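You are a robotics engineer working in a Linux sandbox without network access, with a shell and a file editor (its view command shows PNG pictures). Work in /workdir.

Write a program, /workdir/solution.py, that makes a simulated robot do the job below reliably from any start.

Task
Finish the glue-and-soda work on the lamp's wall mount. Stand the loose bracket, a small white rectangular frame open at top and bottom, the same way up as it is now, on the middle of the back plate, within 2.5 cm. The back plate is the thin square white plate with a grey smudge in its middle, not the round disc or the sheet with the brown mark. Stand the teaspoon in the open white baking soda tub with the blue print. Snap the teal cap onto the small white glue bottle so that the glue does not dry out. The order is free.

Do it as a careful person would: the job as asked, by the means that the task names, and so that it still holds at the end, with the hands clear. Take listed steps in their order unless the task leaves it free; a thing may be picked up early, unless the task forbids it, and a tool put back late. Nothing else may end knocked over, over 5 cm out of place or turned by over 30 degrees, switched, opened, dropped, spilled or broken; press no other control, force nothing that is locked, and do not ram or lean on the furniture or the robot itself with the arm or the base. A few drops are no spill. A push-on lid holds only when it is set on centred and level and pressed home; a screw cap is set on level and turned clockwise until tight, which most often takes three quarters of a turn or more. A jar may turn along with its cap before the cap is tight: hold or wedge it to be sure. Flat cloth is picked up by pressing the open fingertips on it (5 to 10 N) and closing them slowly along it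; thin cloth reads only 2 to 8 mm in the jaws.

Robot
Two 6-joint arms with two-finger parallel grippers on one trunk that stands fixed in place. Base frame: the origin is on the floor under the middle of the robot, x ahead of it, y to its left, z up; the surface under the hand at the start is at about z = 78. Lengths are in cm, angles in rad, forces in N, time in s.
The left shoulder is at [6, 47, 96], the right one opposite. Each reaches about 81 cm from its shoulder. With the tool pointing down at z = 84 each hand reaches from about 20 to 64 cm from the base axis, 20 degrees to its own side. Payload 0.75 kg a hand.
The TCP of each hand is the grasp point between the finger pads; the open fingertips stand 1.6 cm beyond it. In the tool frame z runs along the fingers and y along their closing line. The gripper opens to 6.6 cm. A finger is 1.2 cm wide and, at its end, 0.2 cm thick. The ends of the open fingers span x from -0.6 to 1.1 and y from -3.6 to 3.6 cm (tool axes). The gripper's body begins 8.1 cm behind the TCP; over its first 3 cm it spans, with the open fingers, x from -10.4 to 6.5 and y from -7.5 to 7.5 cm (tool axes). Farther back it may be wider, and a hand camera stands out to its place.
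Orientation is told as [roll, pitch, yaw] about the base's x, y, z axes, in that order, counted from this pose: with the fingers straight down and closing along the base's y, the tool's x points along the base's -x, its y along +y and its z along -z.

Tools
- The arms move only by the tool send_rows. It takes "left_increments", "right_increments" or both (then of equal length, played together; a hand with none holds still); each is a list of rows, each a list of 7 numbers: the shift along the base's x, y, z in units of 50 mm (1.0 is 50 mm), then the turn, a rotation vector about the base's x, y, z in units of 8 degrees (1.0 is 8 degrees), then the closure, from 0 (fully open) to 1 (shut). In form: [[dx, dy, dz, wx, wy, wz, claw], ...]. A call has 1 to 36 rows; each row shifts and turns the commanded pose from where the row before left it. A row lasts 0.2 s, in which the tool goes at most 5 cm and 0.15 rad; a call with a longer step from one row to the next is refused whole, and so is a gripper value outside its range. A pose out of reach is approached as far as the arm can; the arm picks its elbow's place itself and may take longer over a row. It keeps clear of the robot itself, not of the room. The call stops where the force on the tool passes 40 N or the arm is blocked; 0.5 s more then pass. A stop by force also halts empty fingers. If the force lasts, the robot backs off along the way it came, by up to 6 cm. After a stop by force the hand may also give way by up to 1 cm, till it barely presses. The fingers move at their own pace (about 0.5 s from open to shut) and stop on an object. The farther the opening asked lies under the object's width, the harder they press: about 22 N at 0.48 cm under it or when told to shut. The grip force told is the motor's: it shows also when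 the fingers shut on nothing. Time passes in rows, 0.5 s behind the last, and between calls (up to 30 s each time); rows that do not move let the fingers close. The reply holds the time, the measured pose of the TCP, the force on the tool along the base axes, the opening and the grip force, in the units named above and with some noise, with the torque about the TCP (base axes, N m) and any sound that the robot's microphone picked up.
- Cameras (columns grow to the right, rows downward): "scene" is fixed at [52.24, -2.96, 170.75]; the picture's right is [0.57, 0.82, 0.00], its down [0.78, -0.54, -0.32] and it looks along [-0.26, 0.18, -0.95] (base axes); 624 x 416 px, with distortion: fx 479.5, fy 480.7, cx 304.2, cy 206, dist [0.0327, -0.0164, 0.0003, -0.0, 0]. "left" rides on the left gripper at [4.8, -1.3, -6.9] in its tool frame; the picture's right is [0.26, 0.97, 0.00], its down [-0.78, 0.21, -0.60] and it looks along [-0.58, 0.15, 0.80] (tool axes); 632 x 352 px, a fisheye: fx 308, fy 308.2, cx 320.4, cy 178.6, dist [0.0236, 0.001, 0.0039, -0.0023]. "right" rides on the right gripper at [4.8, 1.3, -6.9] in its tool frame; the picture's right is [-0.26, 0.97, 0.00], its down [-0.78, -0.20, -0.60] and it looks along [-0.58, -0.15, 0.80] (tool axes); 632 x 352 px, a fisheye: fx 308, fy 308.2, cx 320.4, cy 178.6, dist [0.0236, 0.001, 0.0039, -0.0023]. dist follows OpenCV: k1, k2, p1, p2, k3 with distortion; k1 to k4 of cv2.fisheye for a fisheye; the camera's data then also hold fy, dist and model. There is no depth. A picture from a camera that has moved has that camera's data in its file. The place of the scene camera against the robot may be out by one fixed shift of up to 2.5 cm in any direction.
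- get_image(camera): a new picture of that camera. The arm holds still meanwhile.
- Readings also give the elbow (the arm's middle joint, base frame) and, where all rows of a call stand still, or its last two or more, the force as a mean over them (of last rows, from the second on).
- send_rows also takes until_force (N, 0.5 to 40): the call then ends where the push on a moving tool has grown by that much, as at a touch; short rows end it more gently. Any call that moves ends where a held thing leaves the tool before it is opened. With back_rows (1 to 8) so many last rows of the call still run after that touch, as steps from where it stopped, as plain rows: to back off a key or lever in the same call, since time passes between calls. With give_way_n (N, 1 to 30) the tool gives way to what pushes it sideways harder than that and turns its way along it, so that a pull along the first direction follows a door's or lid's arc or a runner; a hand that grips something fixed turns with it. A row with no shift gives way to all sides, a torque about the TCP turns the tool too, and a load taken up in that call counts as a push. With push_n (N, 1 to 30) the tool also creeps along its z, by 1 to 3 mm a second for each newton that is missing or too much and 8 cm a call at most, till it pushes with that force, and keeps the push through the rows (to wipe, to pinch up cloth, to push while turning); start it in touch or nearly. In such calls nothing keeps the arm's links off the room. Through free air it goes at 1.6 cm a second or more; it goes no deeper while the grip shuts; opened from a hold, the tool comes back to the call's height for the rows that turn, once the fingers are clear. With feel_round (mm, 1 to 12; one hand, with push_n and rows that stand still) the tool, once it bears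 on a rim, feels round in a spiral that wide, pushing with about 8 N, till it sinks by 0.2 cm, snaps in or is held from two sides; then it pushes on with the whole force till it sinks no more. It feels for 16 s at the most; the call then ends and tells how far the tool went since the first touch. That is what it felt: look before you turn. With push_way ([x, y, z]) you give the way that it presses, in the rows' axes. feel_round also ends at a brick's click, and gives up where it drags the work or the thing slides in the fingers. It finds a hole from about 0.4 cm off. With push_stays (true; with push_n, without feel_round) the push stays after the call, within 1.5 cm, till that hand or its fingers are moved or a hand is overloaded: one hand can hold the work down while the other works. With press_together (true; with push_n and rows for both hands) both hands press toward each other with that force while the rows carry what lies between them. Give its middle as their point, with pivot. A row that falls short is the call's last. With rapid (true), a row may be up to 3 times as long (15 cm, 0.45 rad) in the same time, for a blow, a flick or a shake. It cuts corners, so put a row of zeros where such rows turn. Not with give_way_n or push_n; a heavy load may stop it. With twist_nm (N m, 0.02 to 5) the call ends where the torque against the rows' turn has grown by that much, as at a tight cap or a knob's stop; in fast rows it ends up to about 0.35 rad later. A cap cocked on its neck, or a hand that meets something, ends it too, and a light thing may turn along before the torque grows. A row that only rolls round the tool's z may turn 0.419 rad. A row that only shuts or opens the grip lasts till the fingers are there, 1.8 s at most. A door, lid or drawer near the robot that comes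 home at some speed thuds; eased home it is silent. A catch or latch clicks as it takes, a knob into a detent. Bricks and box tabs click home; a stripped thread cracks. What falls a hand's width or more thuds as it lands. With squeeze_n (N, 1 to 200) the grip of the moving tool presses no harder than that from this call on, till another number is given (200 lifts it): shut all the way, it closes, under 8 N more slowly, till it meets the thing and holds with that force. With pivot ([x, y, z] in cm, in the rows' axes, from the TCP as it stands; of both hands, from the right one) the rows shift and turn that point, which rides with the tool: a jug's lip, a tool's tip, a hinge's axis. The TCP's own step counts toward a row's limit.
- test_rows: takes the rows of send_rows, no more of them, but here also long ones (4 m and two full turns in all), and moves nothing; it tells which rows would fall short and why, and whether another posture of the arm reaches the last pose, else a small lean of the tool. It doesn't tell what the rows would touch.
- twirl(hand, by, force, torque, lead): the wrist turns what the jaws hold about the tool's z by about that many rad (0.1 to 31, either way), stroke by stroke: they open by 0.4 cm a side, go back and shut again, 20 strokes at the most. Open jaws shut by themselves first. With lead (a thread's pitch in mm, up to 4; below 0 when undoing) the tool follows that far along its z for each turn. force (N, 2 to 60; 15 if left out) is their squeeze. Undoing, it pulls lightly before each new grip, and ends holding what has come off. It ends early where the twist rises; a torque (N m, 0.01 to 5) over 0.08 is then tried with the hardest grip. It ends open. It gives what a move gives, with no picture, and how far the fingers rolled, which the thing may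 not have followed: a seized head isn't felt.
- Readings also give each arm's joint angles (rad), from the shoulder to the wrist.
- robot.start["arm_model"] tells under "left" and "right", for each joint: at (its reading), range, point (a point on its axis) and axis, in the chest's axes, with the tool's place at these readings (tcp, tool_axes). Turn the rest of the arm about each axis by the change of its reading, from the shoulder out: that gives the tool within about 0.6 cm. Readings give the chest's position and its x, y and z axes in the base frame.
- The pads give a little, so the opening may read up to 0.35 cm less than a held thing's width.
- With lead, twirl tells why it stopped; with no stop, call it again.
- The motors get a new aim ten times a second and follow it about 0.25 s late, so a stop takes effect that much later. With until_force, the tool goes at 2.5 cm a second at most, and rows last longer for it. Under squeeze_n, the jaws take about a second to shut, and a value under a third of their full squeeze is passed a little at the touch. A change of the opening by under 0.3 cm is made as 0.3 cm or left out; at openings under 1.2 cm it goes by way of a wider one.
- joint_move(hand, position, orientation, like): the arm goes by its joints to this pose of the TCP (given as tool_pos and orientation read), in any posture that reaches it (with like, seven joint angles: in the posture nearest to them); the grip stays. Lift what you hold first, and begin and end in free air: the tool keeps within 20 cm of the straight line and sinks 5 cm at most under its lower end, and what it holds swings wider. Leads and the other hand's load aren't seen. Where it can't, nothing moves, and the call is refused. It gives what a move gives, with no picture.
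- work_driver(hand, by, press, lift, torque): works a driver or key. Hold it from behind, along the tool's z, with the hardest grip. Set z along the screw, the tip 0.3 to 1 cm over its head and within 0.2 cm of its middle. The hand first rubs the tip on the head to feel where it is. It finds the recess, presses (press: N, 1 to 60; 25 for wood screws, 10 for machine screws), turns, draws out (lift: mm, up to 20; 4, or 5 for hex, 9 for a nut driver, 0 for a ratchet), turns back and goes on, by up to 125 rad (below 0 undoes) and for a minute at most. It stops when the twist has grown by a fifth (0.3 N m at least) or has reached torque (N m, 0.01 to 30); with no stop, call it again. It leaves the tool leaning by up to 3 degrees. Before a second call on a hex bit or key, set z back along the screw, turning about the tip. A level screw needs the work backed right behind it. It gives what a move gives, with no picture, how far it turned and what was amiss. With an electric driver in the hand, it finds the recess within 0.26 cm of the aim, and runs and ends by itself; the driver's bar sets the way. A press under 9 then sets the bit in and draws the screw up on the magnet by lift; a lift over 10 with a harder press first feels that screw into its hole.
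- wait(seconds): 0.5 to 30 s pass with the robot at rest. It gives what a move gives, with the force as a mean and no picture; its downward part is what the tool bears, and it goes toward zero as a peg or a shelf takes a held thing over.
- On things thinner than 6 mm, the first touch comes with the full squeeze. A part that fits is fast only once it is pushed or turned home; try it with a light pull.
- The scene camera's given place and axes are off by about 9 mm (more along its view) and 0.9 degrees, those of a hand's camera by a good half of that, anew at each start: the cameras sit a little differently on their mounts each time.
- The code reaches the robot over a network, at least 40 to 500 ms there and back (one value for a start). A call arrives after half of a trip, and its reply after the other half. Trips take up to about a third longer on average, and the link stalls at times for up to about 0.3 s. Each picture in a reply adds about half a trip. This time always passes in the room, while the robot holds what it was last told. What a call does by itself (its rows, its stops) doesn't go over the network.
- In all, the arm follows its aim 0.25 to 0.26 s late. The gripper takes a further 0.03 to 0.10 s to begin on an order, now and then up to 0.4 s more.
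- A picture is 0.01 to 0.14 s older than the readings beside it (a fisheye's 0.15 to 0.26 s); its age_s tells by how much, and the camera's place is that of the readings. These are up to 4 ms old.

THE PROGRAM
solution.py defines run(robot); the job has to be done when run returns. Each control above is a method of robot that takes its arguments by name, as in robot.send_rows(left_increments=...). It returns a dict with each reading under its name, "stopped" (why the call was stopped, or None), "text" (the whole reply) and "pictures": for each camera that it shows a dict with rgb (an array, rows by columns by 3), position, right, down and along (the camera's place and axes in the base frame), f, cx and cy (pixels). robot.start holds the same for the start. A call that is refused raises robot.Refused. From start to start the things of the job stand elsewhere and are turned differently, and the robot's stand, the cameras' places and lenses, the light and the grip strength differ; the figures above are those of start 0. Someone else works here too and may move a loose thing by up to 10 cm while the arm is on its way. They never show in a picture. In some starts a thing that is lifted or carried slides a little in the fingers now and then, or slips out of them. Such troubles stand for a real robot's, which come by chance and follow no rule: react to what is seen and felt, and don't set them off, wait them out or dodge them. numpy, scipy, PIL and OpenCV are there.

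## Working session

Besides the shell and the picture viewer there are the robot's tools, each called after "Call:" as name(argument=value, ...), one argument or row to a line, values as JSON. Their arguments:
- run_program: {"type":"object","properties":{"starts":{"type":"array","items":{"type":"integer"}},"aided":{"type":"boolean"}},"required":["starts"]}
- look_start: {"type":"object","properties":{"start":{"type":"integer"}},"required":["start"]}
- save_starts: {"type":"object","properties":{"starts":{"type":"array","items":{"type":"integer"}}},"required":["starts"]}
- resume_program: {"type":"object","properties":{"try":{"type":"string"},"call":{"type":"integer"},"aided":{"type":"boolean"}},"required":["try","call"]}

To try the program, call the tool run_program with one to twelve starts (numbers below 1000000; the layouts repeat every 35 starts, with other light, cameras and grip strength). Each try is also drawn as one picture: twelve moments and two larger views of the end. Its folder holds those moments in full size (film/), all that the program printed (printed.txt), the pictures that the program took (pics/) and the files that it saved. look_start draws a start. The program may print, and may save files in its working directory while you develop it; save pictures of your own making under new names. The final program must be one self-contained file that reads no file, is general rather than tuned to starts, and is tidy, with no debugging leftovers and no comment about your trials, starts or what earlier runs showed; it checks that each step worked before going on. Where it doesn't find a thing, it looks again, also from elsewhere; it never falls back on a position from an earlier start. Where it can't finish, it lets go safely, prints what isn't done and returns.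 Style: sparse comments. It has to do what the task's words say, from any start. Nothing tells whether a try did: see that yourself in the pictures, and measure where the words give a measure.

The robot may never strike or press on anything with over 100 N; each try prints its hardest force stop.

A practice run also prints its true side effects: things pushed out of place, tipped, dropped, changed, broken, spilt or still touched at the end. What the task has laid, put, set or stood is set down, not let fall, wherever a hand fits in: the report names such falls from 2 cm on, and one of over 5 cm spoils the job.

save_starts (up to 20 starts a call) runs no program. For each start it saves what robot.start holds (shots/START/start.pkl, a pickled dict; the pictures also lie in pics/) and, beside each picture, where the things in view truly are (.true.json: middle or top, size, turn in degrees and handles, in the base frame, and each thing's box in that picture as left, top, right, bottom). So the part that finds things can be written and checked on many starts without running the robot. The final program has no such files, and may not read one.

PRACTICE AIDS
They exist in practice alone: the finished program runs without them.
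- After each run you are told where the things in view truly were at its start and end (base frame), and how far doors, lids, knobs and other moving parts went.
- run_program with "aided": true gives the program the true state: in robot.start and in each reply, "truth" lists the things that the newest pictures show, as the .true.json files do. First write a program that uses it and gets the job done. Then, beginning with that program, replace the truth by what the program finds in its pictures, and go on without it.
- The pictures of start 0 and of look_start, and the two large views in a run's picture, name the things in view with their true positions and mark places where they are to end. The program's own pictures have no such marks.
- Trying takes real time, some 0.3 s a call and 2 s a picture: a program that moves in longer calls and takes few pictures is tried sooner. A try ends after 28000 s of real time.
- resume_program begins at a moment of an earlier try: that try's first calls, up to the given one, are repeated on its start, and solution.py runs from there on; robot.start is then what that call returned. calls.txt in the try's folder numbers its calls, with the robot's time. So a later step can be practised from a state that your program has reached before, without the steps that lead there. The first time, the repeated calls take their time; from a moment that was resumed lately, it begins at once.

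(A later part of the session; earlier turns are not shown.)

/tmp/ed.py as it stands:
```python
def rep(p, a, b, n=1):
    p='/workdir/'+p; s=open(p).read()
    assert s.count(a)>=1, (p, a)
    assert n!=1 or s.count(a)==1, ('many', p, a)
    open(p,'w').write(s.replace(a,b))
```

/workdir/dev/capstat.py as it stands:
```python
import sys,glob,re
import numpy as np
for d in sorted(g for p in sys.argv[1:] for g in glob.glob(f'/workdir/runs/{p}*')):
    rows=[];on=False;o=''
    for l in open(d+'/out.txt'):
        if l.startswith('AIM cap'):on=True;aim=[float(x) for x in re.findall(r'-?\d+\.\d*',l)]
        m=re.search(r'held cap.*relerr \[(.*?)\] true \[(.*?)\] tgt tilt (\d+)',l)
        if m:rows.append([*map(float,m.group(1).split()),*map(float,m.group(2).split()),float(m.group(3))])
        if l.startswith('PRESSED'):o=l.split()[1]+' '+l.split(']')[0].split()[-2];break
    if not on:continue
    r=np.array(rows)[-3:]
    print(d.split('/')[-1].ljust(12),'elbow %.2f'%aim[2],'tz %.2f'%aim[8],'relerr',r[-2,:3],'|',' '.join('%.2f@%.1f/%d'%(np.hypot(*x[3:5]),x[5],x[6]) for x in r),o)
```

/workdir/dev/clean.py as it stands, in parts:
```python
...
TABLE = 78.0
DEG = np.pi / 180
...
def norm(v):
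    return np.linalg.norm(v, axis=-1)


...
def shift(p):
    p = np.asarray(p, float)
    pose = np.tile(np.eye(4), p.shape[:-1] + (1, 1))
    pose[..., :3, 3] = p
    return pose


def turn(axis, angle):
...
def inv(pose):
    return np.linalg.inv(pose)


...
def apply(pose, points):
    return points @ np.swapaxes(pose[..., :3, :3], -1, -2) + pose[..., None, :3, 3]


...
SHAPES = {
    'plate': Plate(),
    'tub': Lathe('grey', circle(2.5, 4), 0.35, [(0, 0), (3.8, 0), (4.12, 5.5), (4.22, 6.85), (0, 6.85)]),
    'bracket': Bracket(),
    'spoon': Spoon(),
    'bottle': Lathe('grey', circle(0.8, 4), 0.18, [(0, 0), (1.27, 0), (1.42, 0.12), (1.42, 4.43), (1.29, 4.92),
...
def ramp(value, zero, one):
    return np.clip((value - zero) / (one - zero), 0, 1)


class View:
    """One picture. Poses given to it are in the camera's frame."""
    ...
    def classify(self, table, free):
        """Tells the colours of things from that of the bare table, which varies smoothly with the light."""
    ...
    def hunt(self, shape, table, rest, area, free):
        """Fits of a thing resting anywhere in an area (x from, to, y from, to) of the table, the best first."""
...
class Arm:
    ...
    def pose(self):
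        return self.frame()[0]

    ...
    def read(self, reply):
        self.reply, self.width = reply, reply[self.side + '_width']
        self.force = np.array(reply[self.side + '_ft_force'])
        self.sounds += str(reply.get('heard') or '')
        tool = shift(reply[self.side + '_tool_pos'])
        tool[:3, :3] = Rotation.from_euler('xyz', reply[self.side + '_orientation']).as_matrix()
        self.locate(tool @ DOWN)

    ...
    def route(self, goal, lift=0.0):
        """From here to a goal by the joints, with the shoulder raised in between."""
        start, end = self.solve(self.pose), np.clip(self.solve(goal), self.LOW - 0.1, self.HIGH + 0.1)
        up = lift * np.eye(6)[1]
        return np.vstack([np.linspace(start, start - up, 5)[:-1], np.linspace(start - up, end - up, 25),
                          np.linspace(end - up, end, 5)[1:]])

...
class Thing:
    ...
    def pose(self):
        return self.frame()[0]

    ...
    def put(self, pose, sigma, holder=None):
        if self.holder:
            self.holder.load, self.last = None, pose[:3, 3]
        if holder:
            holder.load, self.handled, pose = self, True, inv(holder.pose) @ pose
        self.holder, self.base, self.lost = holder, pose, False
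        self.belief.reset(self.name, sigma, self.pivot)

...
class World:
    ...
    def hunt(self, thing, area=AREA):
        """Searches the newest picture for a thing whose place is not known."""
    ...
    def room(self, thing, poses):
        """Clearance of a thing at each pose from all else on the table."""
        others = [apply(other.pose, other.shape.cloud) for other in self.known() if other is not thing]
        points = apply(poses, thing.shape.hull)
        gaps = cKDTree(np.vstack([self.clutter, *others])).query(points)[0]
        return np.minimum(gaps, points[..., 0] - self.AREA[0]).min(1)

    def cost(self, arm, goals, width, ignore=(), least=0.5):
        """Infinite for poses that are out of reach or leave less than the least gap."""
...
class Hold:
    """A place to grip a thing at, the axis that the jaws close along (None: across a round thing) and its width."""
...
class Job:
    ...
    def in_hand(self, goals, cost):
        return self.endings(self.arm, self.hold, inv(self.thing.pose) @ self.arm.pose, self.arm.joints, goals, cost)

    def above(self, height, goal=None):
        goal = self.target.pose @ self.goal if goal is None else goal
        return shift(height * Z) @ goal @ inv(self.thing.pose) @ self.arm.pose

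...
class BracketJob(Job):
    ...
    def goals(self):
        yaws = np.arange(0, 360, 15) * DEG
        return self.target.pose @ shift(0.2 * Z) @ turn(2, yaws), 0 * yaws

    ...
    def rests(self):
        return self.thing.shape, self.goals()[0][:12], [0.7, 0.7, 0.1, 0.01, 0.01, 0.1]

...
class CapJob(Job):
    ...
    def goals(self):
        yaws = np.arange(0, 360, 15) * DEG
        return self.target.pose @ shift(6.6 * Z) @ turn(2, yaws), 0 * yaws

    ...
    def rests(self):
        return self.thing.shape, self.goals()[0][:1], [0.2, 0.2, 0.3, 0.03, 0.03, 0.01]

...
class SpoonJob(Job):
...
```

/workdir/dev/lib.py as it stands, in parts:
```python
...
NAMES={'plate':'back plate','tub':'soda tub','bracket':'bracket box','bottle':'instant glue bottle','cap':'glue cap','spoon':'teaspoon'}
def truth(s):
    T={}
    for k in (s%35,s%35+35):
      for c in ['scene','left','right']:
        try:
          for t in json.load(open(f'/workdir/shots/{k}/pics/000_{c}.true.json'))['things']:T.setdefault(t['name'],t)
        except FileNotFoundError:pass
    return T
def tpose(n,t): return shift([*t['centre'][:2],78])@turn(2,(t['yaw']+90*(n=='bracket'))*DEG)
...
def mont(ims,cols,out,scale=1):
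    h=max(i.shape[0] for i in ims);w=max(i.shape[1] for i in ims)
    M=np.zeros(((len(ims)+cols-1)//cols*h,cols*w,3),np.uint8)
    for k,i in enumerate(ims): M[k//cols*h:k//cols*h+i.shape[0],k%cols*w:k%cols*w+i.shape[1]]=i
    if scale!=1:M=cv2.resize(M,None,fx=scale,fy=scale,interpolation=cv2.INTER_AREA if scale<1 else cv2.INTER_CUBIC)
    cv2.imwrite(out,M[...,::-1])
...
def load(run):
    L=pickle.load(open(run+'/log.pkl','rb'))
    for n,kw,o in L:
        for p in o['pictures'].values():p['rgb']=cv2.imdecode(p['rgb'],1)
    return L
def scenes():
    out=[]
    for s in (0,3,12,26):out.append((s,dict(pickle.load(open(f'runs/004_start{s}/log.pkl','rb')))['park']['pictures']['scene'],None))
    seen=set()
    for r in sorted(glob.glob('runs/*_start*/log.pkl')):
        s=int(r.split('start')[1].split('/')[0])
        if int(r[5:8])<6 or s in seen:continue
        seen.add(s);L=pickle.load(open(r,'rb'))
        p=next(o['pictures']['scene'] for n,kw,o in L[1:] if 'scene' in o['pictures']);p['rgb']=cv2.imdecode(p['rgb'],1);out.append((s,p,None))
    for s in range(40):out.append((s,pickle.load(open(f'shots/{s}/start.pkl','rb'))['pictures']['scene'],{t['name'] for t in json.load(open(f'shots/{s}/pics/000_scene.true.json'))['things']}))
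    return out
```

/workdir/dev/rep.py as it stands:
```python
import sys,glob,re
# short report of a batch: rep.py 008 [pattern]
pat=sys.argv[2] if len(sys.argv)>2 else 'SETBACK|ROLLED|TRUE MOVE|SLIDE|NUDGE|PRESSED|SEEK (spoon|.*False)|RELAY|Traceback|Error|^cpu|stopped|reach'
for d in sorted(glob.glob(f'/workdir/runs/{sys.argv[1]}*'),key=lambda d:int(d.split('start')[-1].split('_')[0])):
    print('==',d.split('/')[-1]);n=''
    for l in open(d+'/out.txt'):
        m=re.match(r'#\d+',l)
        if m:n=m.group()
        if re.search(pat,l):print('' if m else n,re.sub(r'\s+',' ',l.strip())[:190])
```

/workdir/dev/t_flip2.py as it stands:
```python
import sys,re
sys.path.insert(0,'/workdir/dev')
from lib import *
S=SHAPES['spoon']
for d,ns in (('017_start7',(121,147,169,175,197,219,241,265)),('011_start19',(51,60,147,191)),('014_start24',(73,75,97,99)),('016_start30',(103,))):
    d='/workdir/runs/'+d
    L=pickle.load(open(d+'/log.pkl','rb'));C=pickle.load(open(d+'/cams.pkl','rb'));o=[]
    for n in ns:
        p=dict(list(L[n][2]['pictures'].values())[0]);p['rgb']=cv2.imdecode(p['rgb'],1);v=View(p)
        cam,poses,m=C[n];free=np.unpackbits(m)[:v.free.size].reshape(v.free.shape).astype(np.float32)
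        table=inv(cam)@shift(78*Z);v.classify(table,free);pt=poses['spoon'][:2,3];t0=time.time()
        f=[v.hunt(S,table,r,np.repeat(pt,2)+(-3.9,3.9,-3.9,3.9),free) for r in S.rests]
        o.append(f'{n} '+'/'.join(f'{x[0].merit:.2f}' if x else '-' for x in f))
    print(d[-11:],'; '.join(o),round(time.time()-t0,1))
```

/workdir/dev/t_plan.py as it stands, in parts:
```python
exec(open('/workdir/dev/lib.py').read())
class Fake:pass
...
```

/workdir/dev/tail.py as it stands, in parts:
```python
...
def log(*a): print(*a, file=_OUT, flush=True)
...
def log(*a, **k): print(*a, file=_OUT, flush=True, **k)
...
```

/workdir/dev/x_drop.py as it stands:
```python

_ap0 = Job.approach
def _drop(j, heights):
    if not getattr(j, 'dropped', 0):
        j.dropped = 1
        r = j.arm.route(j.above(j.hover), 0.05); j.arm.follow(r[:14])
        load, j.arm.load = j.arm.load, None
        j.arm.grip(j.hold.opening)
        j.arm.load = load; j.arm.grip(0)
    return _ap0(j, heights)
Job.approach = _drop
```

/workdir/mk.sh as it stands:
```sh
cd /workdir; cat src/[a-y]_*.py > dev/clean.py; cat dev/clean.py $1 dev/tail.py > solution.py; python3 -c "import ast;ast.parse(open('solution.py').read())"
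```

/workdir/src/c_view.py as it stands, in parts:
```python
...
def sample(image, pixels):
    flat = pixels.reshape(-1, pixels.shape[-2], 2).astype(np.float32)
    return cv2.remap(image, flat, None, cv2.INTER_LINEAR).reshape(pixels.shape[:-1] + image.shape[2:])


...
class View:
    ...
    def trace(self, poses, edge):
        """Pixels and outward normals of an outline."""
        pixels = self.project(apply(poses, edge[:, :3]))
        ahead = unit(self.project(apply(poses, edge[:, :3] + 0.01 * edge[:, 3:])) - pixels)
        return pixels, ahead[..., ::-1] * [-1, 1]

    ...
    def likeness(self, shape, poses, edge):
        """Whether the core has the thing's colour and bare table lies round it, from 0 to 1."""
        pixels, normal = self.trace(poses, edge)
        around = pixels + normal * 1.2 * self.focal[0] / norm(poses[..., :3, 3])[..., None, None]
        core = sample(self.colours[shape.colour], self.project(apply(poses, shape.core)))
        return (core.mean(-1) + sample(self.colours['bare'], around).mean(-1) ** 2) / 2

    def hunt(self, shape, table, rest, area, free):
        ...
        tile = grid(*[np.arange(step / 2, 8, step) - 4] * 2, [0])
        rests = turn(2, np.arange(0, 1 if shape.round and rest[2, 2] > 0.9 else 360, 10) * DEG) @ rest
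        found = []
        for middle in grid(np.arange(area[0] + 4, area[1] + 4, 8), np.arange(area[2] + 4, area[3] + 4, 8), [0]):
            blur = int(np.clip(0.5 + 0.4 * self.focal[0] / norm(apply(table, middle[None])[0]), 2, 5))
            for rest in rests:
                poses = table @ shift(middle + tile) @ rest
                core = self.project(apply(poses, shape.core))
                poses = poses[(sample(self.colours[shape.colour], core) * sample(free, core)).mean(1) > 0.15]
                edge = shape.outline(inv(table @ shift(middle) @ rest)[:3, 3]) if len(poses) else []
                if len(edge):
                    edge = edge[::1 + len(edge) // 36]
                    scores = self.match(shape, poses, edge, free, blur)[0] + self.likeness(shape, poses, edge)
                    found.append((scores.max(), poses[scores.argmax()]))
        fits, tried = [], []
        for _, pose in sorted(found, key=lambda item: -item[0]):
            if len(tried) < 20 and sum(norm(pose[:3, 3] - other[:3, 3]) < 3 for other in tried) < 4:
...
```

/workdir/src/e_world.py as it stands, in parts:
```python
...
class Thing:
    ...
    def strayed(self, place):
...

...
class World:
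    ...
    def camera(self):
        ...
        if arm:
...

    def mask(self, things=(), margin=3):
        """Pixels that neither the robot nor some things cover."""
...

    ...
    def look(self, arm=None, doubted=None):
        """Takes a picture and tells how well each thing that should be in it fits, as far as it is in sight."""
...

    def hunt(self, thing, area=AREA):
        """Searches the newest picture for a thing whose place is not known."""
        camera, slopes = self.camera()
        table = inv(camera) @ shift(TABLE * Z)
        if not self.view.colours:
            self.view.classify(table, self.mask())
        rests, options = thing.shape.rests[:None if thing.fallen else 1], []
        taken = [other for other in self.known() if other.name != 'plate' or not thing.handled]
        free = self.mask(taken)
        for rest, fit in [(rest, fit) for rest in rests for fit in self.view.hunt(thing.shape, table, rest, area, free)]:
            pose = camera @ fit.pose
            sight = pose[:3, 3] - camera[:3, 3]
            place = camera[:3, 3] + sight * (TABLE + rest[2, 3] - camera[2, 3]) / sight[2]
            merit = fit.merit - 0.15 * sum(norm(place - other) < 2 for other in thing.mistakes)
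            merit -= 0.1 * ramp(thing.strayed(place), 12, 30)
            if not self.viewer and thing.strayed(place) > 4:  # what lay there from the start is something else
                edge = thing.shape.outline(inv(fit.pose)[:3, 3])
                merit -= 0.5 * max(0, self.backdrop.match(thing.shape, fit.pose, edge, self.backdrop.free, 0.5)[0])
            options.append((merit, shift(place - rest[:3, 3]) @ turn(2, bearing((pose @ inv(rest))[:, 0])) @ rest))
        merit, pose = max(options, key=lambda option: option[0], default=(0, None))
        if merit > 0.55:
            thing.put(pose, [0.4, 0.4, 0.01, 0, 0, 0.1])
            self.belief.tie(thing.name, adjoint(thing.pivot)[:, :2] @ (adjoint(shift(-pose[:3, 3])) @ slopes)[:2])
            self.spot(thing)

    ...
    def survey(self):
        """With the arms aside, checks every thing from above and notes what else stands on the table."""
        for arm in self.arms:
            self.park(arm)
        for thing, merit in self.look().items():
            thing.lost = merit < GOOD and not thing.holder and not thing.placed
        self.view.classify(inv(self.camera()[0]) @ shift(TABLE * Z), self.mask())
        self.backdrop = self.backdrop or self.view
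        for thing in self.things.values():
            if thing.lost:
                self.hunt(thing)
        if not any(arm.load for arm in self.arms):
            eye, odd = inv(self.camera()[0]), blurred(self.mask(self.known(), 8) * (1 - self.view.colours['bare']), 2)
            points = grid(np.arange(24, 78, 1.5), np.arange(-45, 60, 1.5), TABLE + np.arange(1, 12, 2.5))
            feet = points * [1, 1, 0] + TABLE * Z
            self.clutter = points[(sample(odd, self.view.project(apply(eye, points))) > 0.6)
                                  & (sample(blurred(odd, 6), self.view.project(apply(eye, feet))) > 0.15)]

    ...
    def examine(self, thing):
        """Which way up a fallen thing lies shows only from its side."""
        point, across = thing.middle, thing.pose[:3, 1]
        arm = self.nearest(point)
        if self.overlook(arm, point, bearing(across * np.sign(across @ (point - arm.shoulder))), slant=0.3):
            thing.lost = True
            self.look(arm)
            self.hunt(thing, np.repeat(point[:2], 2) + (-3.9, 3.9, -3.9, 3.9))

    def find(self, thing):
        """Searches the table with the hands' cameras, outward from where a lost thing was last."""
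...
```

```bash
cd /workdir && python3 dev/pv.py runs/018_start /tmp/a.png 2 0.9 31/24 31/32 31/35 31/39; sed 's/  */ /g' runs/018_start31/out.txt | head -32 | cut -c1-150
```

```text
#1 l n=13 [ 29.95 51.82 105.54] w 6.59 F [11.8 1.8 2.4] err [-0.05 -0.18 0.54] 1.3
#2 r n=16 [ 29.93 -52.09 105.58] w 6.59 F [11.5 -1.8 6.6] err [-0.07 -0.09 0.58] 1.1
#3 LOOK scene 
HUNT plate [41.11 25.12 78. ] [42.0, 25.0, 78.1]
HUNT tub [50.48 -5.43 78. ] [51.4, -5.0, 81.5]
HUNT bracket [46.68 5.32 78. ] [47.4, 5.6, 80.0]
HUNT spoon [ 55. -17.96 78. ] [55.7, -17.5, 78.7]
HUNT bottle [32.61 -5.17 78. ] [33.3, -4.8, 82.3]
HUNT cap [37.35 -0.2 78. ] None
PLAN bracket left hold 3 [-0.89 1. 0.95 0.24 1.03 -1. ] tool z [ 0.26 0. -0.97] x [-0.97 -0.01 -0.26]
#4 l n=0 [ 29.76 51.83 105.47] w 0.0 F [6. 1.4 0.3] 
#6 l n=0 [ 29.75 51.81 105.48] w 6.55 F [ 3.9 -0.2 0. ] 
#8 l n=15 [41.58 31.18 97.39] w 6.55 F [-11.5 6.4 -1.4] err [ 0.14 0.33 -0.71] 1.1
#9 LOOK left +pla 0.66/1.0/5 +tub 0.40/0.8/5 +bra 0.51/1.0/1 +bot 0.44/1.0/0 +cap 0.57/1.0/3
#10 l n=16 [34.71 4.05 96.2 ] w 6.55 F [-8.5 17.3 -3.4] err [ 0.11 -0.25 -0.58] 2.5
#11 LOOK left +pla 0.77/1.0/3 +tub 0.65/0.6/2 +bra 0.68/1.0/2 +spo 0.65/0.5/3
#12 l n=7 [36.03 22.33 98.94] w 6.55 F [ 8.8 -8.8 -1.2] err [-0.15 -0.04 0.86] 0.8
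#13 LOOK left +pla 0.83/1.0/1 +tub 0.44/0.6/3 +bra 0.69/1.0/0
#14 l n=8 [39.32 9.36 98.04] w 6.55 F [-11.2 13.4 -4.1] err [ 0.18 0.07 -0.62] 1.1
#15 LOOK left +pla 0.81/0.6/1 +tub 0.57/0.5/1 +bra 0.71/1.0/1 +bot 0.31/0.6/0 +cap 0.70/1.0/1
#16 l n=0 [39.44 9.35 98.1 ] w 5.17 F [-9.3 11.5 -2.8] 
#17 l n=6 [42.92 4.86 90.22] w 5.17 F [-11.6 15.1 0.1] err [-0.15 0.34 -0.33] 1.1
#18 LOOK left +pla 0.82/0.9/2 +tub 0.57/0.5/2 +bra 0.71/1.0/1 +spo 0.63/0.6/0
#19 l n=4 [44.03 4.4 86.71] w 5.17 F [-9.5 12.1 2.1] err [-0.09 -0.09 0.01] 0.6
#20 LOOK left +pla 0.81/0.6/2 +tub 0.33/0.4/2 +bra 0.70/1.0/1 +spo 0.55/0.5/0
#21 l n=3 [44.54 4.53 84.79] w 5.17 F [ 2.6 -3.9 4.9] err [-0.05 0.05 0.03] 0.5
#22 LOOK left +pla 0.79/0.5/1 +tub 0.27/0.3/0 +bra 0.67/1.0/2 +spo 0.32/0.3/0
#23 l n=2 [44.81 4.45 83.16] w 5.17 F [-12.7 15.4 1.7] err [-0.12 -0.03 -0.16] 0.3
#24 LOOK left +pla 0.73/0.5/1 +tub 0.17/0.3/1 +bra 0.65/1.0/0
#25 l n=1 [45.43 4.38 82.58] w 5.17 F [-4.1 2.9 3.7] err [ 0.3 -0.1 0.13] 0.6
#26 l n=2 [45.15 4.56 81.93] w 5.17 F [-1.3 2.1 3.1] err [-0.14 0.08 0.06] 0.5
#27 l n=0 [45.12 4.57 81.88] w 3.95 F [ 1.9 -2.9 4.8] 
```

View /tmp/a.png

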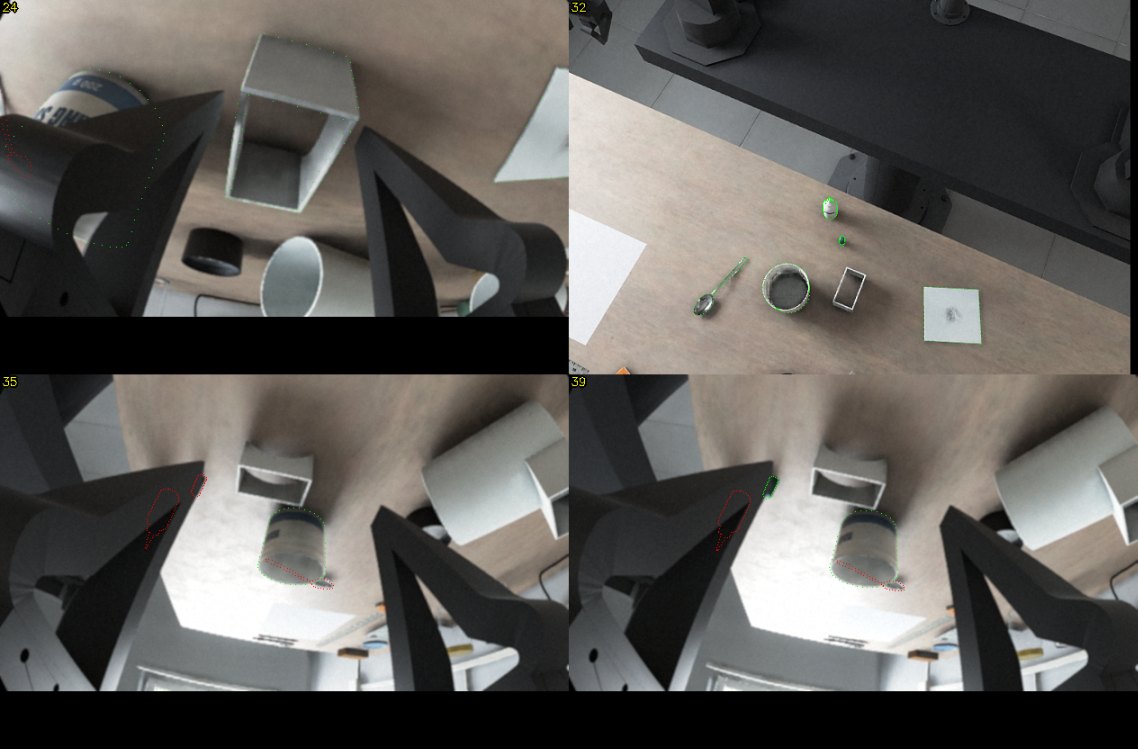

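```bash
cd /workdir && cat > dev/t_hh.py <<'E'
import sys,re
sys.path.insert(0,'/workdir/dev')
from lib import *
d='/workdir/runs/018_start31'
L=pickle.load(open(d+'/log.pkl','rb'));C=pickle.load(open(d+'/cams.pkl','rb'));S=SHAPES['bracket'];ims=[]
for n in (35,15):
    p=dict(list(L[n][2]['pictures'].values())[0]);p['rgb']=cv2.imdecode(p['rgb'],1);v=View(p)
    cam,poses,m=C[n];free=np.unpackbits(m)[:v.free.size].reshape(v.free.shape).astype(np.float32)
    table=inv(cam)@shift(78*Z);v.classify(table,free);pt=np.array([46.1,4.3])
    for r in S.rests:
        f=v.hunt(S,table,r,np.repeat(pt,2)+(-3.9,3.9,-3.9,3.9),free)
        print(n,[(round(x.merit,2),round(x.score,2),(cam@x.pose)[:3,3].round(1).tolist()) for x in f])
    ims+=[p['rgb'],(np.dstack([v.colours['bare'],v.colours['white'],v.colours['grey']*.5])*255).astype(np.uint8)]
mont(ims,2,'/tmp/a.png',.8)
E
python3 dev/t_hh.py
```

```text
35 [(np.float64(0.45), np.float64(0.58), [46.0, 4.3, 78.0])]
35 []
15 [(np.float64(0.78), np.float64(0.76), [47.2, 4.5, 77.9]), (np.float64(0.78), np.float64(0.76), [47.2, 4.5, 77.9]), (np.float64(0.77), np.float64(0.76), [47.2, 4.5, 77.9]), (np.float64(0.77), np.float64(0.76), [47.2, 4.5, 77.9]), (np.float64(0.22), np.float64(0.05), [49.5, 7.8, 78.3])]
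15 [(np.float64(0.56), np.float64(0.56), [47.3, 6.5, 80.0]), (np.float64(0.51), np.float64(0.48), [47.1, 2.2, 79.7]), (np.float64(0.51), np.float64(0.48), [47.2, 2.3, 79.8]), (np.float64(0.49), np.float64(0.39), [46.9, 6.8, 80.2]), (np.float64(0.46), np.float64(0.45), [47.4, 2.3, 80.0]), (np.float64(0.4), np.float64(0.34), [46.7, 2.5, 80.6]), (np.float64(0.39), np.float64(0.32), [48.4, 6.2, 79.6]), (np.float64(0.33), np.float64(0.17), [46.8, 7.1, 80.3]), (np.float64(0.3), np.float64(0.13), [45.1, 7.6, 80.2]), (np.float64(0.3), np.float64(0.07), [43.2, 7.3, 80.2])]
```

View /tmp/a.png

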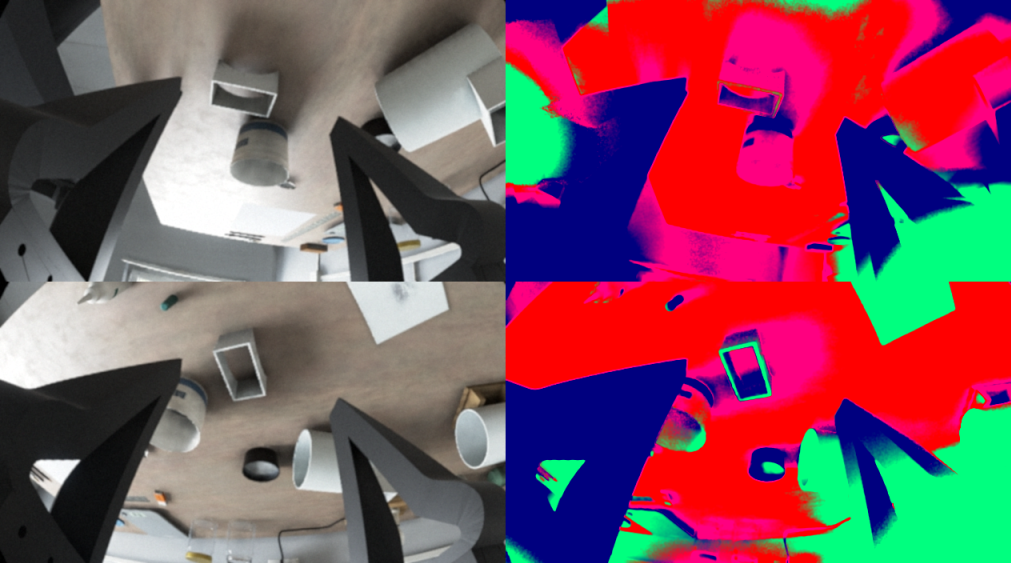

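```bash
cd /workdir && python3 - <<'E'
import sys; sys.path.insert(0,'/tmp')
from ed import rep
rep('src/c_view.py','''from 0 to 1."""
        pixels, normal = self.trace(poses, edge)
''','''from 0 to 1."""
        if not self.colours:
            return 0.7
        pixels, normal = self.trace(poses, edge)
''')
rep('src/c_view.py',"poses = poses[(sample(self.colours[shape.colour], core) * sample(free, core)).mean(1) > 0.15]","poses = poses[(sample(self.colours.get(shape.colour, free), core) * sample(free, core)).mean(1) > 0.15]")
rep('src/e_world.py','''        if not self.view.colours:
            self.view.classify(table, self.mask())
''','')
rep('src/e_world.py','''        self.view.classify(inv(self.camera()[0]) @ shift(TABLE * Z), self.mask())
        self.backdrop''','''        self.classify()
        self.backdrop''')
rep('src/e_world.py','''    def hunt(self, thing, area=AREA):''','''    def classify(self):
        self.view.classify(inv(self.camera()[0]) @ shift(TABLE * Z), self.mask())

    def hunt(self, thing, area=AREA):''')
rep('src/e_world.py','''                self.look(arm)
                self.hunt(thing, (max''','''                self.look(arm)
                self.classify()
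                self.hunt(thing, (max''')
rep('src/e_world.py','''(-3.9, 3.9, -3.9, 3.9))
''','''(-3.9, 3.9, -3.9, 3.9))
            thing.lost = False
''')
rep('dev/x_drop.py',"r = j.arm.route(j.above(j.hover), 0.05)","G, c = j.goals(); c = j.in_hand(G, c)\n        r = j.arm.route(j.above(j.hover, G[c.argmin()]), 0.05)")
E
sed -i 's/v.classify(table,free);pt=/pt=/' dev/t_flip2.py; python3 dev/t_flip2.py; sed -i 's/v.classify(table,free);pt=/pt=/; /ims+=/d; /^mont/d; s/round(x.merit,2),round(x.score,2)/float(round(x.merit,2))/; s/for x in f\]/for x in f[:2]]/' dev/t_hh.py; python3 dev/t_hh.py; sh mk.sh dev/x_drop.py
```

```text
/017_start7 121 0.71/0.63; 147 0.68/0.65; 169 0.67/0.60; 175 0.67/0.61; 197 0.67/0.61; 219 0.67/0.62; 241 0.71/0.63; 265 0.67/0.63 0.3
011_start19 51 0.66/0.58; 60 0.60/0.49; 147 0.55/0.67; 191 0.66/0.58 0.2
014_start24 73 0.67/0.60; 75 0.62/0.56; 97 0.67/0.63; 99 0.64/0.62 0.2
016_start30 103 0.72/0.66 0.2
35 [(0.64, [46.1, 4.3, 78.0]), (0.64, [46.1, 4.3, 78.0])]
35 [(0.61, [46.1, 6.0, 79.5]), (0.61, [46.1, 6.0, 79.5])]
15 [(0.73, [47.2, 4.5, 77.9]), (0.73, [47.2, 4.5, 77.9])]
15 [(0.64, [47.3, 6.4, 79.9]), (0.64, [47.3, 6.4, 79.9])]
```

```bash
cd /workdir && python3 - <<'E'
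import sys; sys.path.insert(0,'/tmp')
from ed import rep
rep('src/e_world.py',"merit -= 0.1 * ramp(thing.strayed(place), 12, 30)","merit -= 0.1 * ramp(thing.strayed(place), 12, 30) + 0.04 * (rest is not rests[0])")
E
sh mk.sh dev/x_drop.py
```

```text
(no output)
```

Call:
run_program(
  starts=[7,25,29,31],
  aided=true,
)

```text
start 7: the program ran to its end; ended at 584 s after 290 calls; force stops 0; side effects: none; picture: runs/019_start7/film.png
truly, at the start (base frame, cm): bracket box middle [45.2, 15.6, 80.0], turned -90.0 degrees; back plate middle [50.2, 25.2, 78.1], turned 25.0 degrees; teaspoon middle [37.5, -25.4, 78.7], turned -74.0 degrees; soda tub middle [52.7, -0.9, 81.5], turned 169.0 degrees; instant glue bottle middle [44.0, -11.2, 82.3], turned -163.0 degrees; glue cap middle [38.0, 10.0, 79.4], turned -90.0 degrees
truly, at the end (base frame, cm): bracket box middle [50.3, 25.3, 80.2], turned -109.0 degrees; back plate middle [50.2, 25.2, 78.1], turned 25.0 degrees; teaspoon middle [55.8, -1.6, 84.0], turned -177.0 degrees; soda tub middle [52.8, -0.9, 81.5], turned 169.0 degrees; instant glue bottle middle [44.1, -11.2, 82.3], turned -163.0 degrees; drawing compass middle [63.2, -63.5, 78.6], turned 0.0 degrees; pencil middle [63.7, -58.5, 78.4], turned 4.0 degrees
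truly, parts that move: compass leg turns from 0 (shut) to 75 (open) degrees: 12 at the start, 12 to 12 on the way, 12 at the end
stand the bracket on the back plate: the bracket slipped out of the fingers
snap the cap onto the glue bottle: the cap slipped out of the fingers
stand the teaspoon in the soda tub: the spoon slipped out of the fingers
stand the teaspoon in the soda tub: the spoon slipped out of the fingers
done: stand the bracket on the back plate
done: snap the cap onto the glue bottle
done: stand the teaspoon in the soda tub

start 25: the program ran to its end; ended at 575 s after 289 calls; force stops 0; side effects: none; picture: runs/019_start25/film.png
truly, at the start (base frame, cm): bracket box middle [29.1, 6.1, 80.0], turned -90.0 degrees; back plate middle [40.2, 21.4, 78.1], turned 79.0 degrees; teaspoon middle [46.6, -21.6, 78.7], turned 58.0 degrees; soda tub middle [50.8, -6.9, 81.5], turned 118.0 degrees; instant glue bottle middle [39.7, 3.2, 82.3], turned 135.0 degrees; glue cap middle [33.0, 0.0, 79.4], turned -90.0 degrees; pipe lamp body middle [60.8, 16.0, 83.6], turned -114.0 degrees; marked pipe middle [57.0, 43.0, 84.8], turned -90.0 degrees; small powder cup middle [62.3, 2.8, 79.6], turned -90.0 degrees
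truly, at the end (base frame, cm): bracket box middle [40.3, 21.4, 80.2], turned -85.0 degrees; back plate middle [40.2, 21.4, 78.1], turned 79.0 degrees; teaspoon middle [53.8, -4.6, 83.9], turned -174.0 degrees; soda tub middle [50.8, -4.5, 81.5], turned 119.0 degrees; instant glue bottle middle [39.8, 3.1, 82.3], turned 135.0 degrees; marked pipe middle [57.0, 43.0, 84.8], turned -90.0 degrees; top disc middle [55.0, 60.0, 78.1], turned -90.0 degrees; pipe cradle middle [57.0, 43.0, 79.8], turned -90.0 degrees; paper sheet middle [60.5, -50.0, 78.0], its own corners [[49.7, -35.3, 78.0], [50.3, -65.0, 78.0], [71.3, -64.7, 78.0], [70.7, -35.0, 78.0]], 100% lying open; pencil middle [58.7, -68.5, 78.4], turned 4.0 degrees; drawing compass middle [58.2, -73.5, 78.6], turned 0.0 degrees; flattened pipe sheet middle [56.5, 75.5, 79.9], turned -93.0 degrees
truly, parts that move: kitchen scale tare button slides from 0 (shut) to 2 (open) mm: -0 at the start, -0 to -0 on the way, -0 at the end
stand the bracket on the back plate: the bracket is not where it was expected
stand the bracket on the back plate: the bracket slipped out of the fingers
snap the cap onto the glue bottle: the cap slipped out of the fingers
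stand the teaspoon in the soda tub: the spoon slipped out of the fingers
done: stand the bracket on the back plate
done: snap the cap onto the glue bottle
done: stand the teaspoon in the soda tub

start 29: the program ran to its end; ended at 497 s after 277 calls; force stops 0; side effects: none; picture: runs/019_start29/film.png
truly, at the start (base frame, cm): bracket box middle [29.3, 29.4, 80.0], turned -90.0 degrees; back plate middle [43.0, 15.8, 78.1], turned -99.0 degrees; teaspoon middle [48.7, -13.7, 78.7], turned -82.0 degrees; soda tub middle [59.6, -3.1, 81.5], turned 60.0 degrees; instant glue bottle middle [37.7, -6.6, 82.3], turned 51.0 degrees; glue cap middle [33.0, 5.0, 79.4], turned -90.0 degrees; pipe lamp body middle [60.8, 21.0, 83.6], turned -114.0 degrees; small powder cup middle [62.3, 7.8, 79.6], turned -90.0 degrees
truly, at the end (base frame, cm): bracket box middle [43.1, 15.7, 80.2], turned -158.0 degrees; back plate middle [43.0, 15.8, 78.1], turned -99.0 degrees; teaspoon middle [60.9, -0.8, 83.7], turned -111.0 degrees; soda tub middle [59.6, -3.1, 81.5], turned 61.0 degrees; instant glue bottle middle [37.6, -6.5, 82.3], turned 50.0 degrees; marked pipe middle [57.0, 48.0, 84.8], turned -90.0 degrees; pipe cradle middle [57.0, 48.0, 79.8], turned -90.0 degrees; pencil middle [58.7, -63.5, 78.4], turned 4.0 degrees; drawing compass middle [58.2, -68.5, 78.6], turned 0.0 degrees; paper sheet middle [60.5, -45.0, 78.0], its own corners [[49.7, -30.3, 78.0], [50.3, -60.0, 78.0], [71.3, -59.7, 78.0], [70.7, -30.0, 78.0]], 100% lying open
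truly, parts that move: compass leg turns from 0 (shut) to 75 (open) degrees: 12 at the start, 12 to 12 on the way, 12 at the end; kitchen scale tare button slides from 0 (shut) to 2 (open) mm: -0 at the start, -0 to -0 on the way, -0 at the end; test lamp switch turns from -12 (shut) to 12 (open) degrees: -12 at the start, -12 to -12 on the way, -12 at the end
stand the bracket on the back plate: the bracket slipped out of the fingers
snap the cap onto the glue bottle: the cap slipped out of the fingers
stand the teaspoon in the soda tub: the spoon slipped out of the fingers
done: stand the bracket on the back plate
done: snap the cap onto the glue bottle
done: stand the teaspoon in the soda tub

start 31: the program ran to its end; ended at 624 s after 335 calls; force stops 0; side effects: none; picture: runs/019_start31/film.png
truly, at the start (base frame, cm): bracket box middle [47.4, 5.6, 80.0], turned -90.0 degrees; back plate middle [42.0, 25.0, 78.1], turned -158.0 degrees; teaspoon middle [55.7, -17.5, 78.7], turned -14.0 degrees; soda tub middle [51.4, -5.0, 81.5], turned -90.0 degrees; instant glue bottle middle [33.3, -4.8, 82.3], turned 6.0 degrees; glue cap middle [38.0, 0.0, 79.4], turned -90.0 degrees; pipe lamp body middle [65.8, 16.0, 83.6], turned -114.0 degrees
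truly, at the end (base frame, cm): bracket box middle [42.0, 25.2, 80.2], turned 36.0 degrees; back plate middle [42.0, 25.0, 78.1], turned -158.0 degrees; teaspoon middle [49.1, -8.7, 78.8], turned -24.0 degrees; soda tub middle [51.4, -5.0, 81.5], turned -90.0 degrees; instant glue bottle middle [33.2, -4.7, 82.3], turned 6.0 degrees; marked pipe middle [62.0, 43.0, 84.8], turned -90.0 degrees; top disc middle [60.0, 60.0, 78.1], turned -90.0 degrees; pipe cradle middle [62.0, 43.0, 79.8], turned -90.0 degrees
stand the bracket on the back plate: the bracket slipped out of the fingers
snap the cap onto the glue bottle: the cap slipped out of the fingers
stand the teaspoon in the soda tub: the spoon slipped out of the fingers
stand the teaspoon in the soda tub: no arm can move the spoon
stand the teaspoon in the soda tub: no arm can move the spoon
stand the teaspoon in the soda tub: no arm can move the spoon
stand the teaspoon in the soda tub: no arm can move the spoon
stand the teaspoon in the soda tub: no arm can move the spoon
stand the teaspoon in the soda tub: no arm can move the spoon
stand the teaspoon in the soda tub: no arm can move the spoon
stand the teaspoon in the soda tub: no arm can move the spoon
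stand the teaspoon in the soda tub: no arm can move the spoon
done: stand the bracket on the back plate
done: snap the cap onto the glue bottle
NOT DONE: stand the teaspoon in the soda tub
```

```bash
cd /workdir && python3 dev/rep.py 019 'SETBACK|TRUE MOVE|RELAY|PRESSED|ROLLED|PLAN (cap|spoon)' | grep -v "no arm" | sed 's/ hand.*//; s/ x \[.*//' | cut -c1-130; python3 dev/capstat.py 019
```

```text
== 019_start7
#31 SETBACK #32 the bracket slipped out of the fingers
#84 PLAN cap right hold 0 [ 0.92 1.11 0.99 0.91 0.57 -1.32] tool z [ 0. 0.71 -0.71]
#112 SETBACK #113 the cap slipped out of the fingers
#119 PLAN cap left hold 0 [-0.49 1.12 0.88 -0.58 1.13 1.69] tool z [-0.18 -0.47 -0.87]
#172 PRESSED True steps 9 F [ 4 8 10 10 8 9 9 10 10 6] off [ 0.07 -0.01 -0.21]
#182 PLAN spoon right hold 1 [ 0.73 0.67 1.68 -0.3 0.93 2.21] tool z [ 0.07 -0.25 -0.97]
#202 SETBACK #203 the spoon slipped out of the fingers
#210 PLAN spoon right hold 1 [ 0.69 0.72 1.68 -0.66 0.3 -2.19] tool z [ 0.47 0.16 -0.87]
#228 SETBACK #229 the spoon slipped out of the fingers
#235 PLAN spoon right hold 1 [ 0.7 0.75 1.52 -0.22 0.65 0.69] tool z [ 0.26 0.04 -0.97]
== 019_start25
#20 TRUE MOVE bracket ([29.1, 6.1, 80.0], 0) -> [37.3, 9.8, 80.0] 0
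#20 SETBACK #20 the bracket is not where it was expected
#44 SETBACK #45 the bracket slipped out of the fingers
#97 PLAN cap right hold 0 [ 0.89 0.89 1.29 0.64 0.74 -1.38] tool z [-0.13 0.48 -0.87]
#125 SETBACK #126 the cap slipped out of the fingers
#142 PLAN cap left hold 0 [-1.07 1.01 0.98 0.29 1.1 -1.46] tool z [ 0.25 0.07 -0.97]
#188 PRESSED True steps 10 F [ 4 3 2 10 8 14 16 15 17 14 -1] off [ 0.12 -0.07 -0.09]
#198 PLAN spoon right hold 1 [0.43 0.68 1.77 0.87 0.36 1.8 ] tool z [ 0.27 0.42 -0.87]
#218 SETBACK #219 the spoon slipped out of the fingers
#234 PLAN spoon right hold 1 [0.49 1.12 0.81 0.27 1.26 1.35] tool z [-0.15 0.21 -0.97]
#256 TRUE MOVE tub ([50.8, -6.9, 81.5], 0) -> [50.8, -4.5, 81.5] 0
== 019_start29
#31 SETBACK #32 the bracket slipped out of the fingers
#84 PLAN cap right hold 0 [ 1.05 1.03 0.94 0.16 0.95 -0.6 ] tool z [ 0. 0.26 -0.97]
#112 SETBACK #113 the cap slipped out of the fingers
#130 PLAN cap right hold 0 [ 1.06 1.01 0.99 -0.17 0.93 0.62] tool z [ 0.22 0.13 -0.97]
#175 PRESSED True steps 8 F [ 4 6 13 13 14 13 16 14 5] off [ 0.01 0.05 -0.05]
#185 PLAN spoon right hold 1 [ 0.68 1.09 0.84 -0. 1.21 -1.04] tool z [ 0. 0. -1.]
#205 SETBACK #206 the spoon slipped out of the fingers
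#221 PLAN spoon left hold 3 [-0.72 1.14 0.83 -0.42 0.76 0.84] tool z [ 0.13 -0.48 -0.87]
== 019_start31
#31 SETBACK #32 the bracket slipped out of the fingers
#76 PLAN cap left hold 0 [-0.87 0.93 1.21 -0.55 0.66 1.08] tool z [-0. -0.5 -0.87]
#96 SETBACK #97 the cap slipped out of the fingers
#113 PLAN cap right hold 0 [0.9 1.07 0.88 0. 1.18 1.09] tool z [ 0. -0. -1.]
#169 PRESSED True steps 8 F [ 6 8 10 11 11 15 15 14 7] off [0.12 0.01 0.09]
#179 PLAN spoon right hold 1 [ 0.6 1.06 0.93 -0.23 0.99 -2.19] tool z [ 0.25 -0.06 -0.97]
#199 SETBACK #200 the spoon slipped out of the fingers
019_start25  elbow 1.12 tz -0.96 relerr [ 0.04 -0.03 -0.04] | 0.22@5.3/0 0.10@4.5/0 0.10@4.5/0 True 14
019_start29  elbow 1.21 tz -0.98 relerr [-0.01 -0.06 -0.06] | 0.20@5.3/0 0.14@4.4/1 0.10@4.4/1 True 14
019_start31  elbow 1.37 tz 0.11 relerr [-0.01 -0.04  0.13] | 0.14@5.1/1 0.10@4.4/2 0.10@4.4/2 True 14
019_start7   elbow 1.06 tz -0.47 relerr [-0.04  0.07 -0.16] | 0.10@5.7/0 0.10@4.7/0 0.14@4.6/0 True 10
```

```bash
cd /workdir && sed 's/  */ /g' runs/019_start25/out.txt | awk '/^#24[7-9] /{p=1} p{print} /#257 /{exit}' | cut -c1-150 | head -24
cat > dev/t_near.py <<'E'
exec(open('/workdir/dev/lib.py').read())
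class Fake:pass
rng=np.random.default_rng(1)
def H(x,lean,op=1.8):return Hold((x,0,max(.1,0.96+0.2*x) if x<2 else 1.0),Y,.55,op,1.0,0,lean)
sets={'now':SpoonJob.holds,'x-4.5':[H(-4.5,(-.2,0,.2))],'x-5.5':[H(-5.5,(-.2,0,.2))],'neck':[H(1.7,(-.2,0,.2),1.6)],'bowl':[H(4.6,(-.2,0,.2),3.8)],
'lean.4':[H(x,(-.4,.4)) for x in (-3.5,-2,-.5,1.5)],'lean.6':[H(x,(-.6,.6)) for x in (-3.5,-2,-.5,1.5)],'lean.4n':[H(x,(-.4,.4),1.3) for x in (-3.5,-2,-.5,1.5)]}
res={k:[] for k in sets}
for s in (31,7,25,19,0,12):
    R=Fake();R.start=pickle.load(open(f'shots/{s}/start.pkl','rb'));W=World(R);T=truth(s)
    for t in W.things.values():t.put(tpose(t.name,T[NAMES[t.name]]),np.zeros(6))
    sp=W.things['spoon'];W.things['cap'].put(W.things['bottle'].pose@shift(6.6*Z),np.zeros(6));W.things['bracket'].put(W.things['plate'].pose,np.zeros(6))
    n=0
    while n<15:
        P=shift(W.things['tub'].pose[:3,3]+[rng.uniform(-12,4),rng.uniform(-12,6),0])@turn(2,rng.uniform(0,6.3))
        if s==31 and n==0:P=shift([49.1,-8.7,78])@turn(2,-24*DEG)
        elif not 0.2<W.room(sp,P[None])[0]<1.5 or norm(apply(P,sp.shape.hull)[:,:2]-W.things['tub'].pose[:2,3]).min()<3.9:continue
        n+=1;sp.put(P,np.zeros(6))
        for k,hs in sets.items():
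            ok=False
            for a in W.arms:
                for h in hs:
                    tools,c=h.tools(P)
                    for b in (0,4,9):c=c+W.cost(a,tools@shift(-b*Z),h.opening,[sp])
                    ok|=np.isfinite(c).any()
                    if ok:break
                if ok:break
            res[k].append(ok)
now=np.array(res['now'])
for k,v in res.items():print(k,'case31',v[0],'alone %.2f'%np.mean(v),'with now %.2f'%np.mean(now|v))
print('all',np.mean(np.any(list(res.values()),0)))
E
time python3 dev/t_near.py
```

```text
#247 LOOK right +spo 0.54/0.8/1
#248 r n=1 [ 52.08 -16.53 80.19] w 2.79 F [5.8 3.3 5.3] err [-0.03 0.01 0.13] 0.1
#249 r n=1 [ 52.11 -16.55 79.66] w 2.85 F [ 9.5 3.5 10.7] err [ 0.1 -0.13 0.18] 0.2
#250 r n=0 [ 52.04 -16.54 79.66] w 0.55 F [-13.3 -8. 8.4] 
#251 r n=5 [ 52.01 -16.54 81.67] w 0.55 F [-4.2 -2.5 -8.7] err [-0.05 0.02 -1. ] 0.8
#252 LOOK right -spoH 0.12/0.3/3
 held spoon est [ 51.32 -15.65 80.71] tilt 0.9 true [51.1, -15.3, 80.8] 15 | relerr [-0.13 -0.06 -0.03] true [ 0.3 -8.4 -0.7] tgt tilt 0
#253 r n=15 [52.19 -7.06 94.89] w 0.55 F [13. 18.1 -4.1] err [0.41 0.1 0.16] 2.6
#254 l n=16 [40.71 10.27 96.12] w 6.59 F [-9.1 9.4 0.7] err [-0.3 -0.11 -1.01] 1.5
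OBSERVE tub left True [40.71 10.27 96.12] 25 [ 0.31 -0.54 -0.78]
#255 r n=3 [51.69 -7.19 94.99] w 0.55 F [ 1.9 -0.8 3. ] err [-0.05 0.01 0.35] 0.2
#256 LOOK right -spoH 0.08/0.3/8
 TRUE MOVE tub ([50.8, -6.9, 81.5], 0) -> [50.8, -4.5, 81.5] 0 hand [51.69 -7.19 95. ]
 held spoon est [52.29 -7.19 93.65] tilt 71.9 true [51.9, -6.9, 93.7] 75 | relerr [0.03 2.4 0.01] true [ 1.1 -2.4 12.2] tgt tilt 0
 NUDGE tub
#257 LOOK left +tub 0.44/1.0/8 +spoH 0.64/0.8/1 +cap 0.75/0.8/1
now case31 False alone 0.71 with now 0.71
x-4.5 case31 True alone 0.59 with now 0.76
x-5.5 case31 True alone 0.56 with now 0.76
neck case31 False alone 0.58 with now 0.74
bowl case31 False alone 0.66 with now 0.86
lean.4 case31 True alone 0.80 with now 0.83
lean.6 case31 True alone 0.84 with now 0.89
lean.4n case31 True alone 0.84 with now 0.87
all 0.9666666666666667
real	0m29.186s
user	0m27.996s
sys	0m0.123s
```

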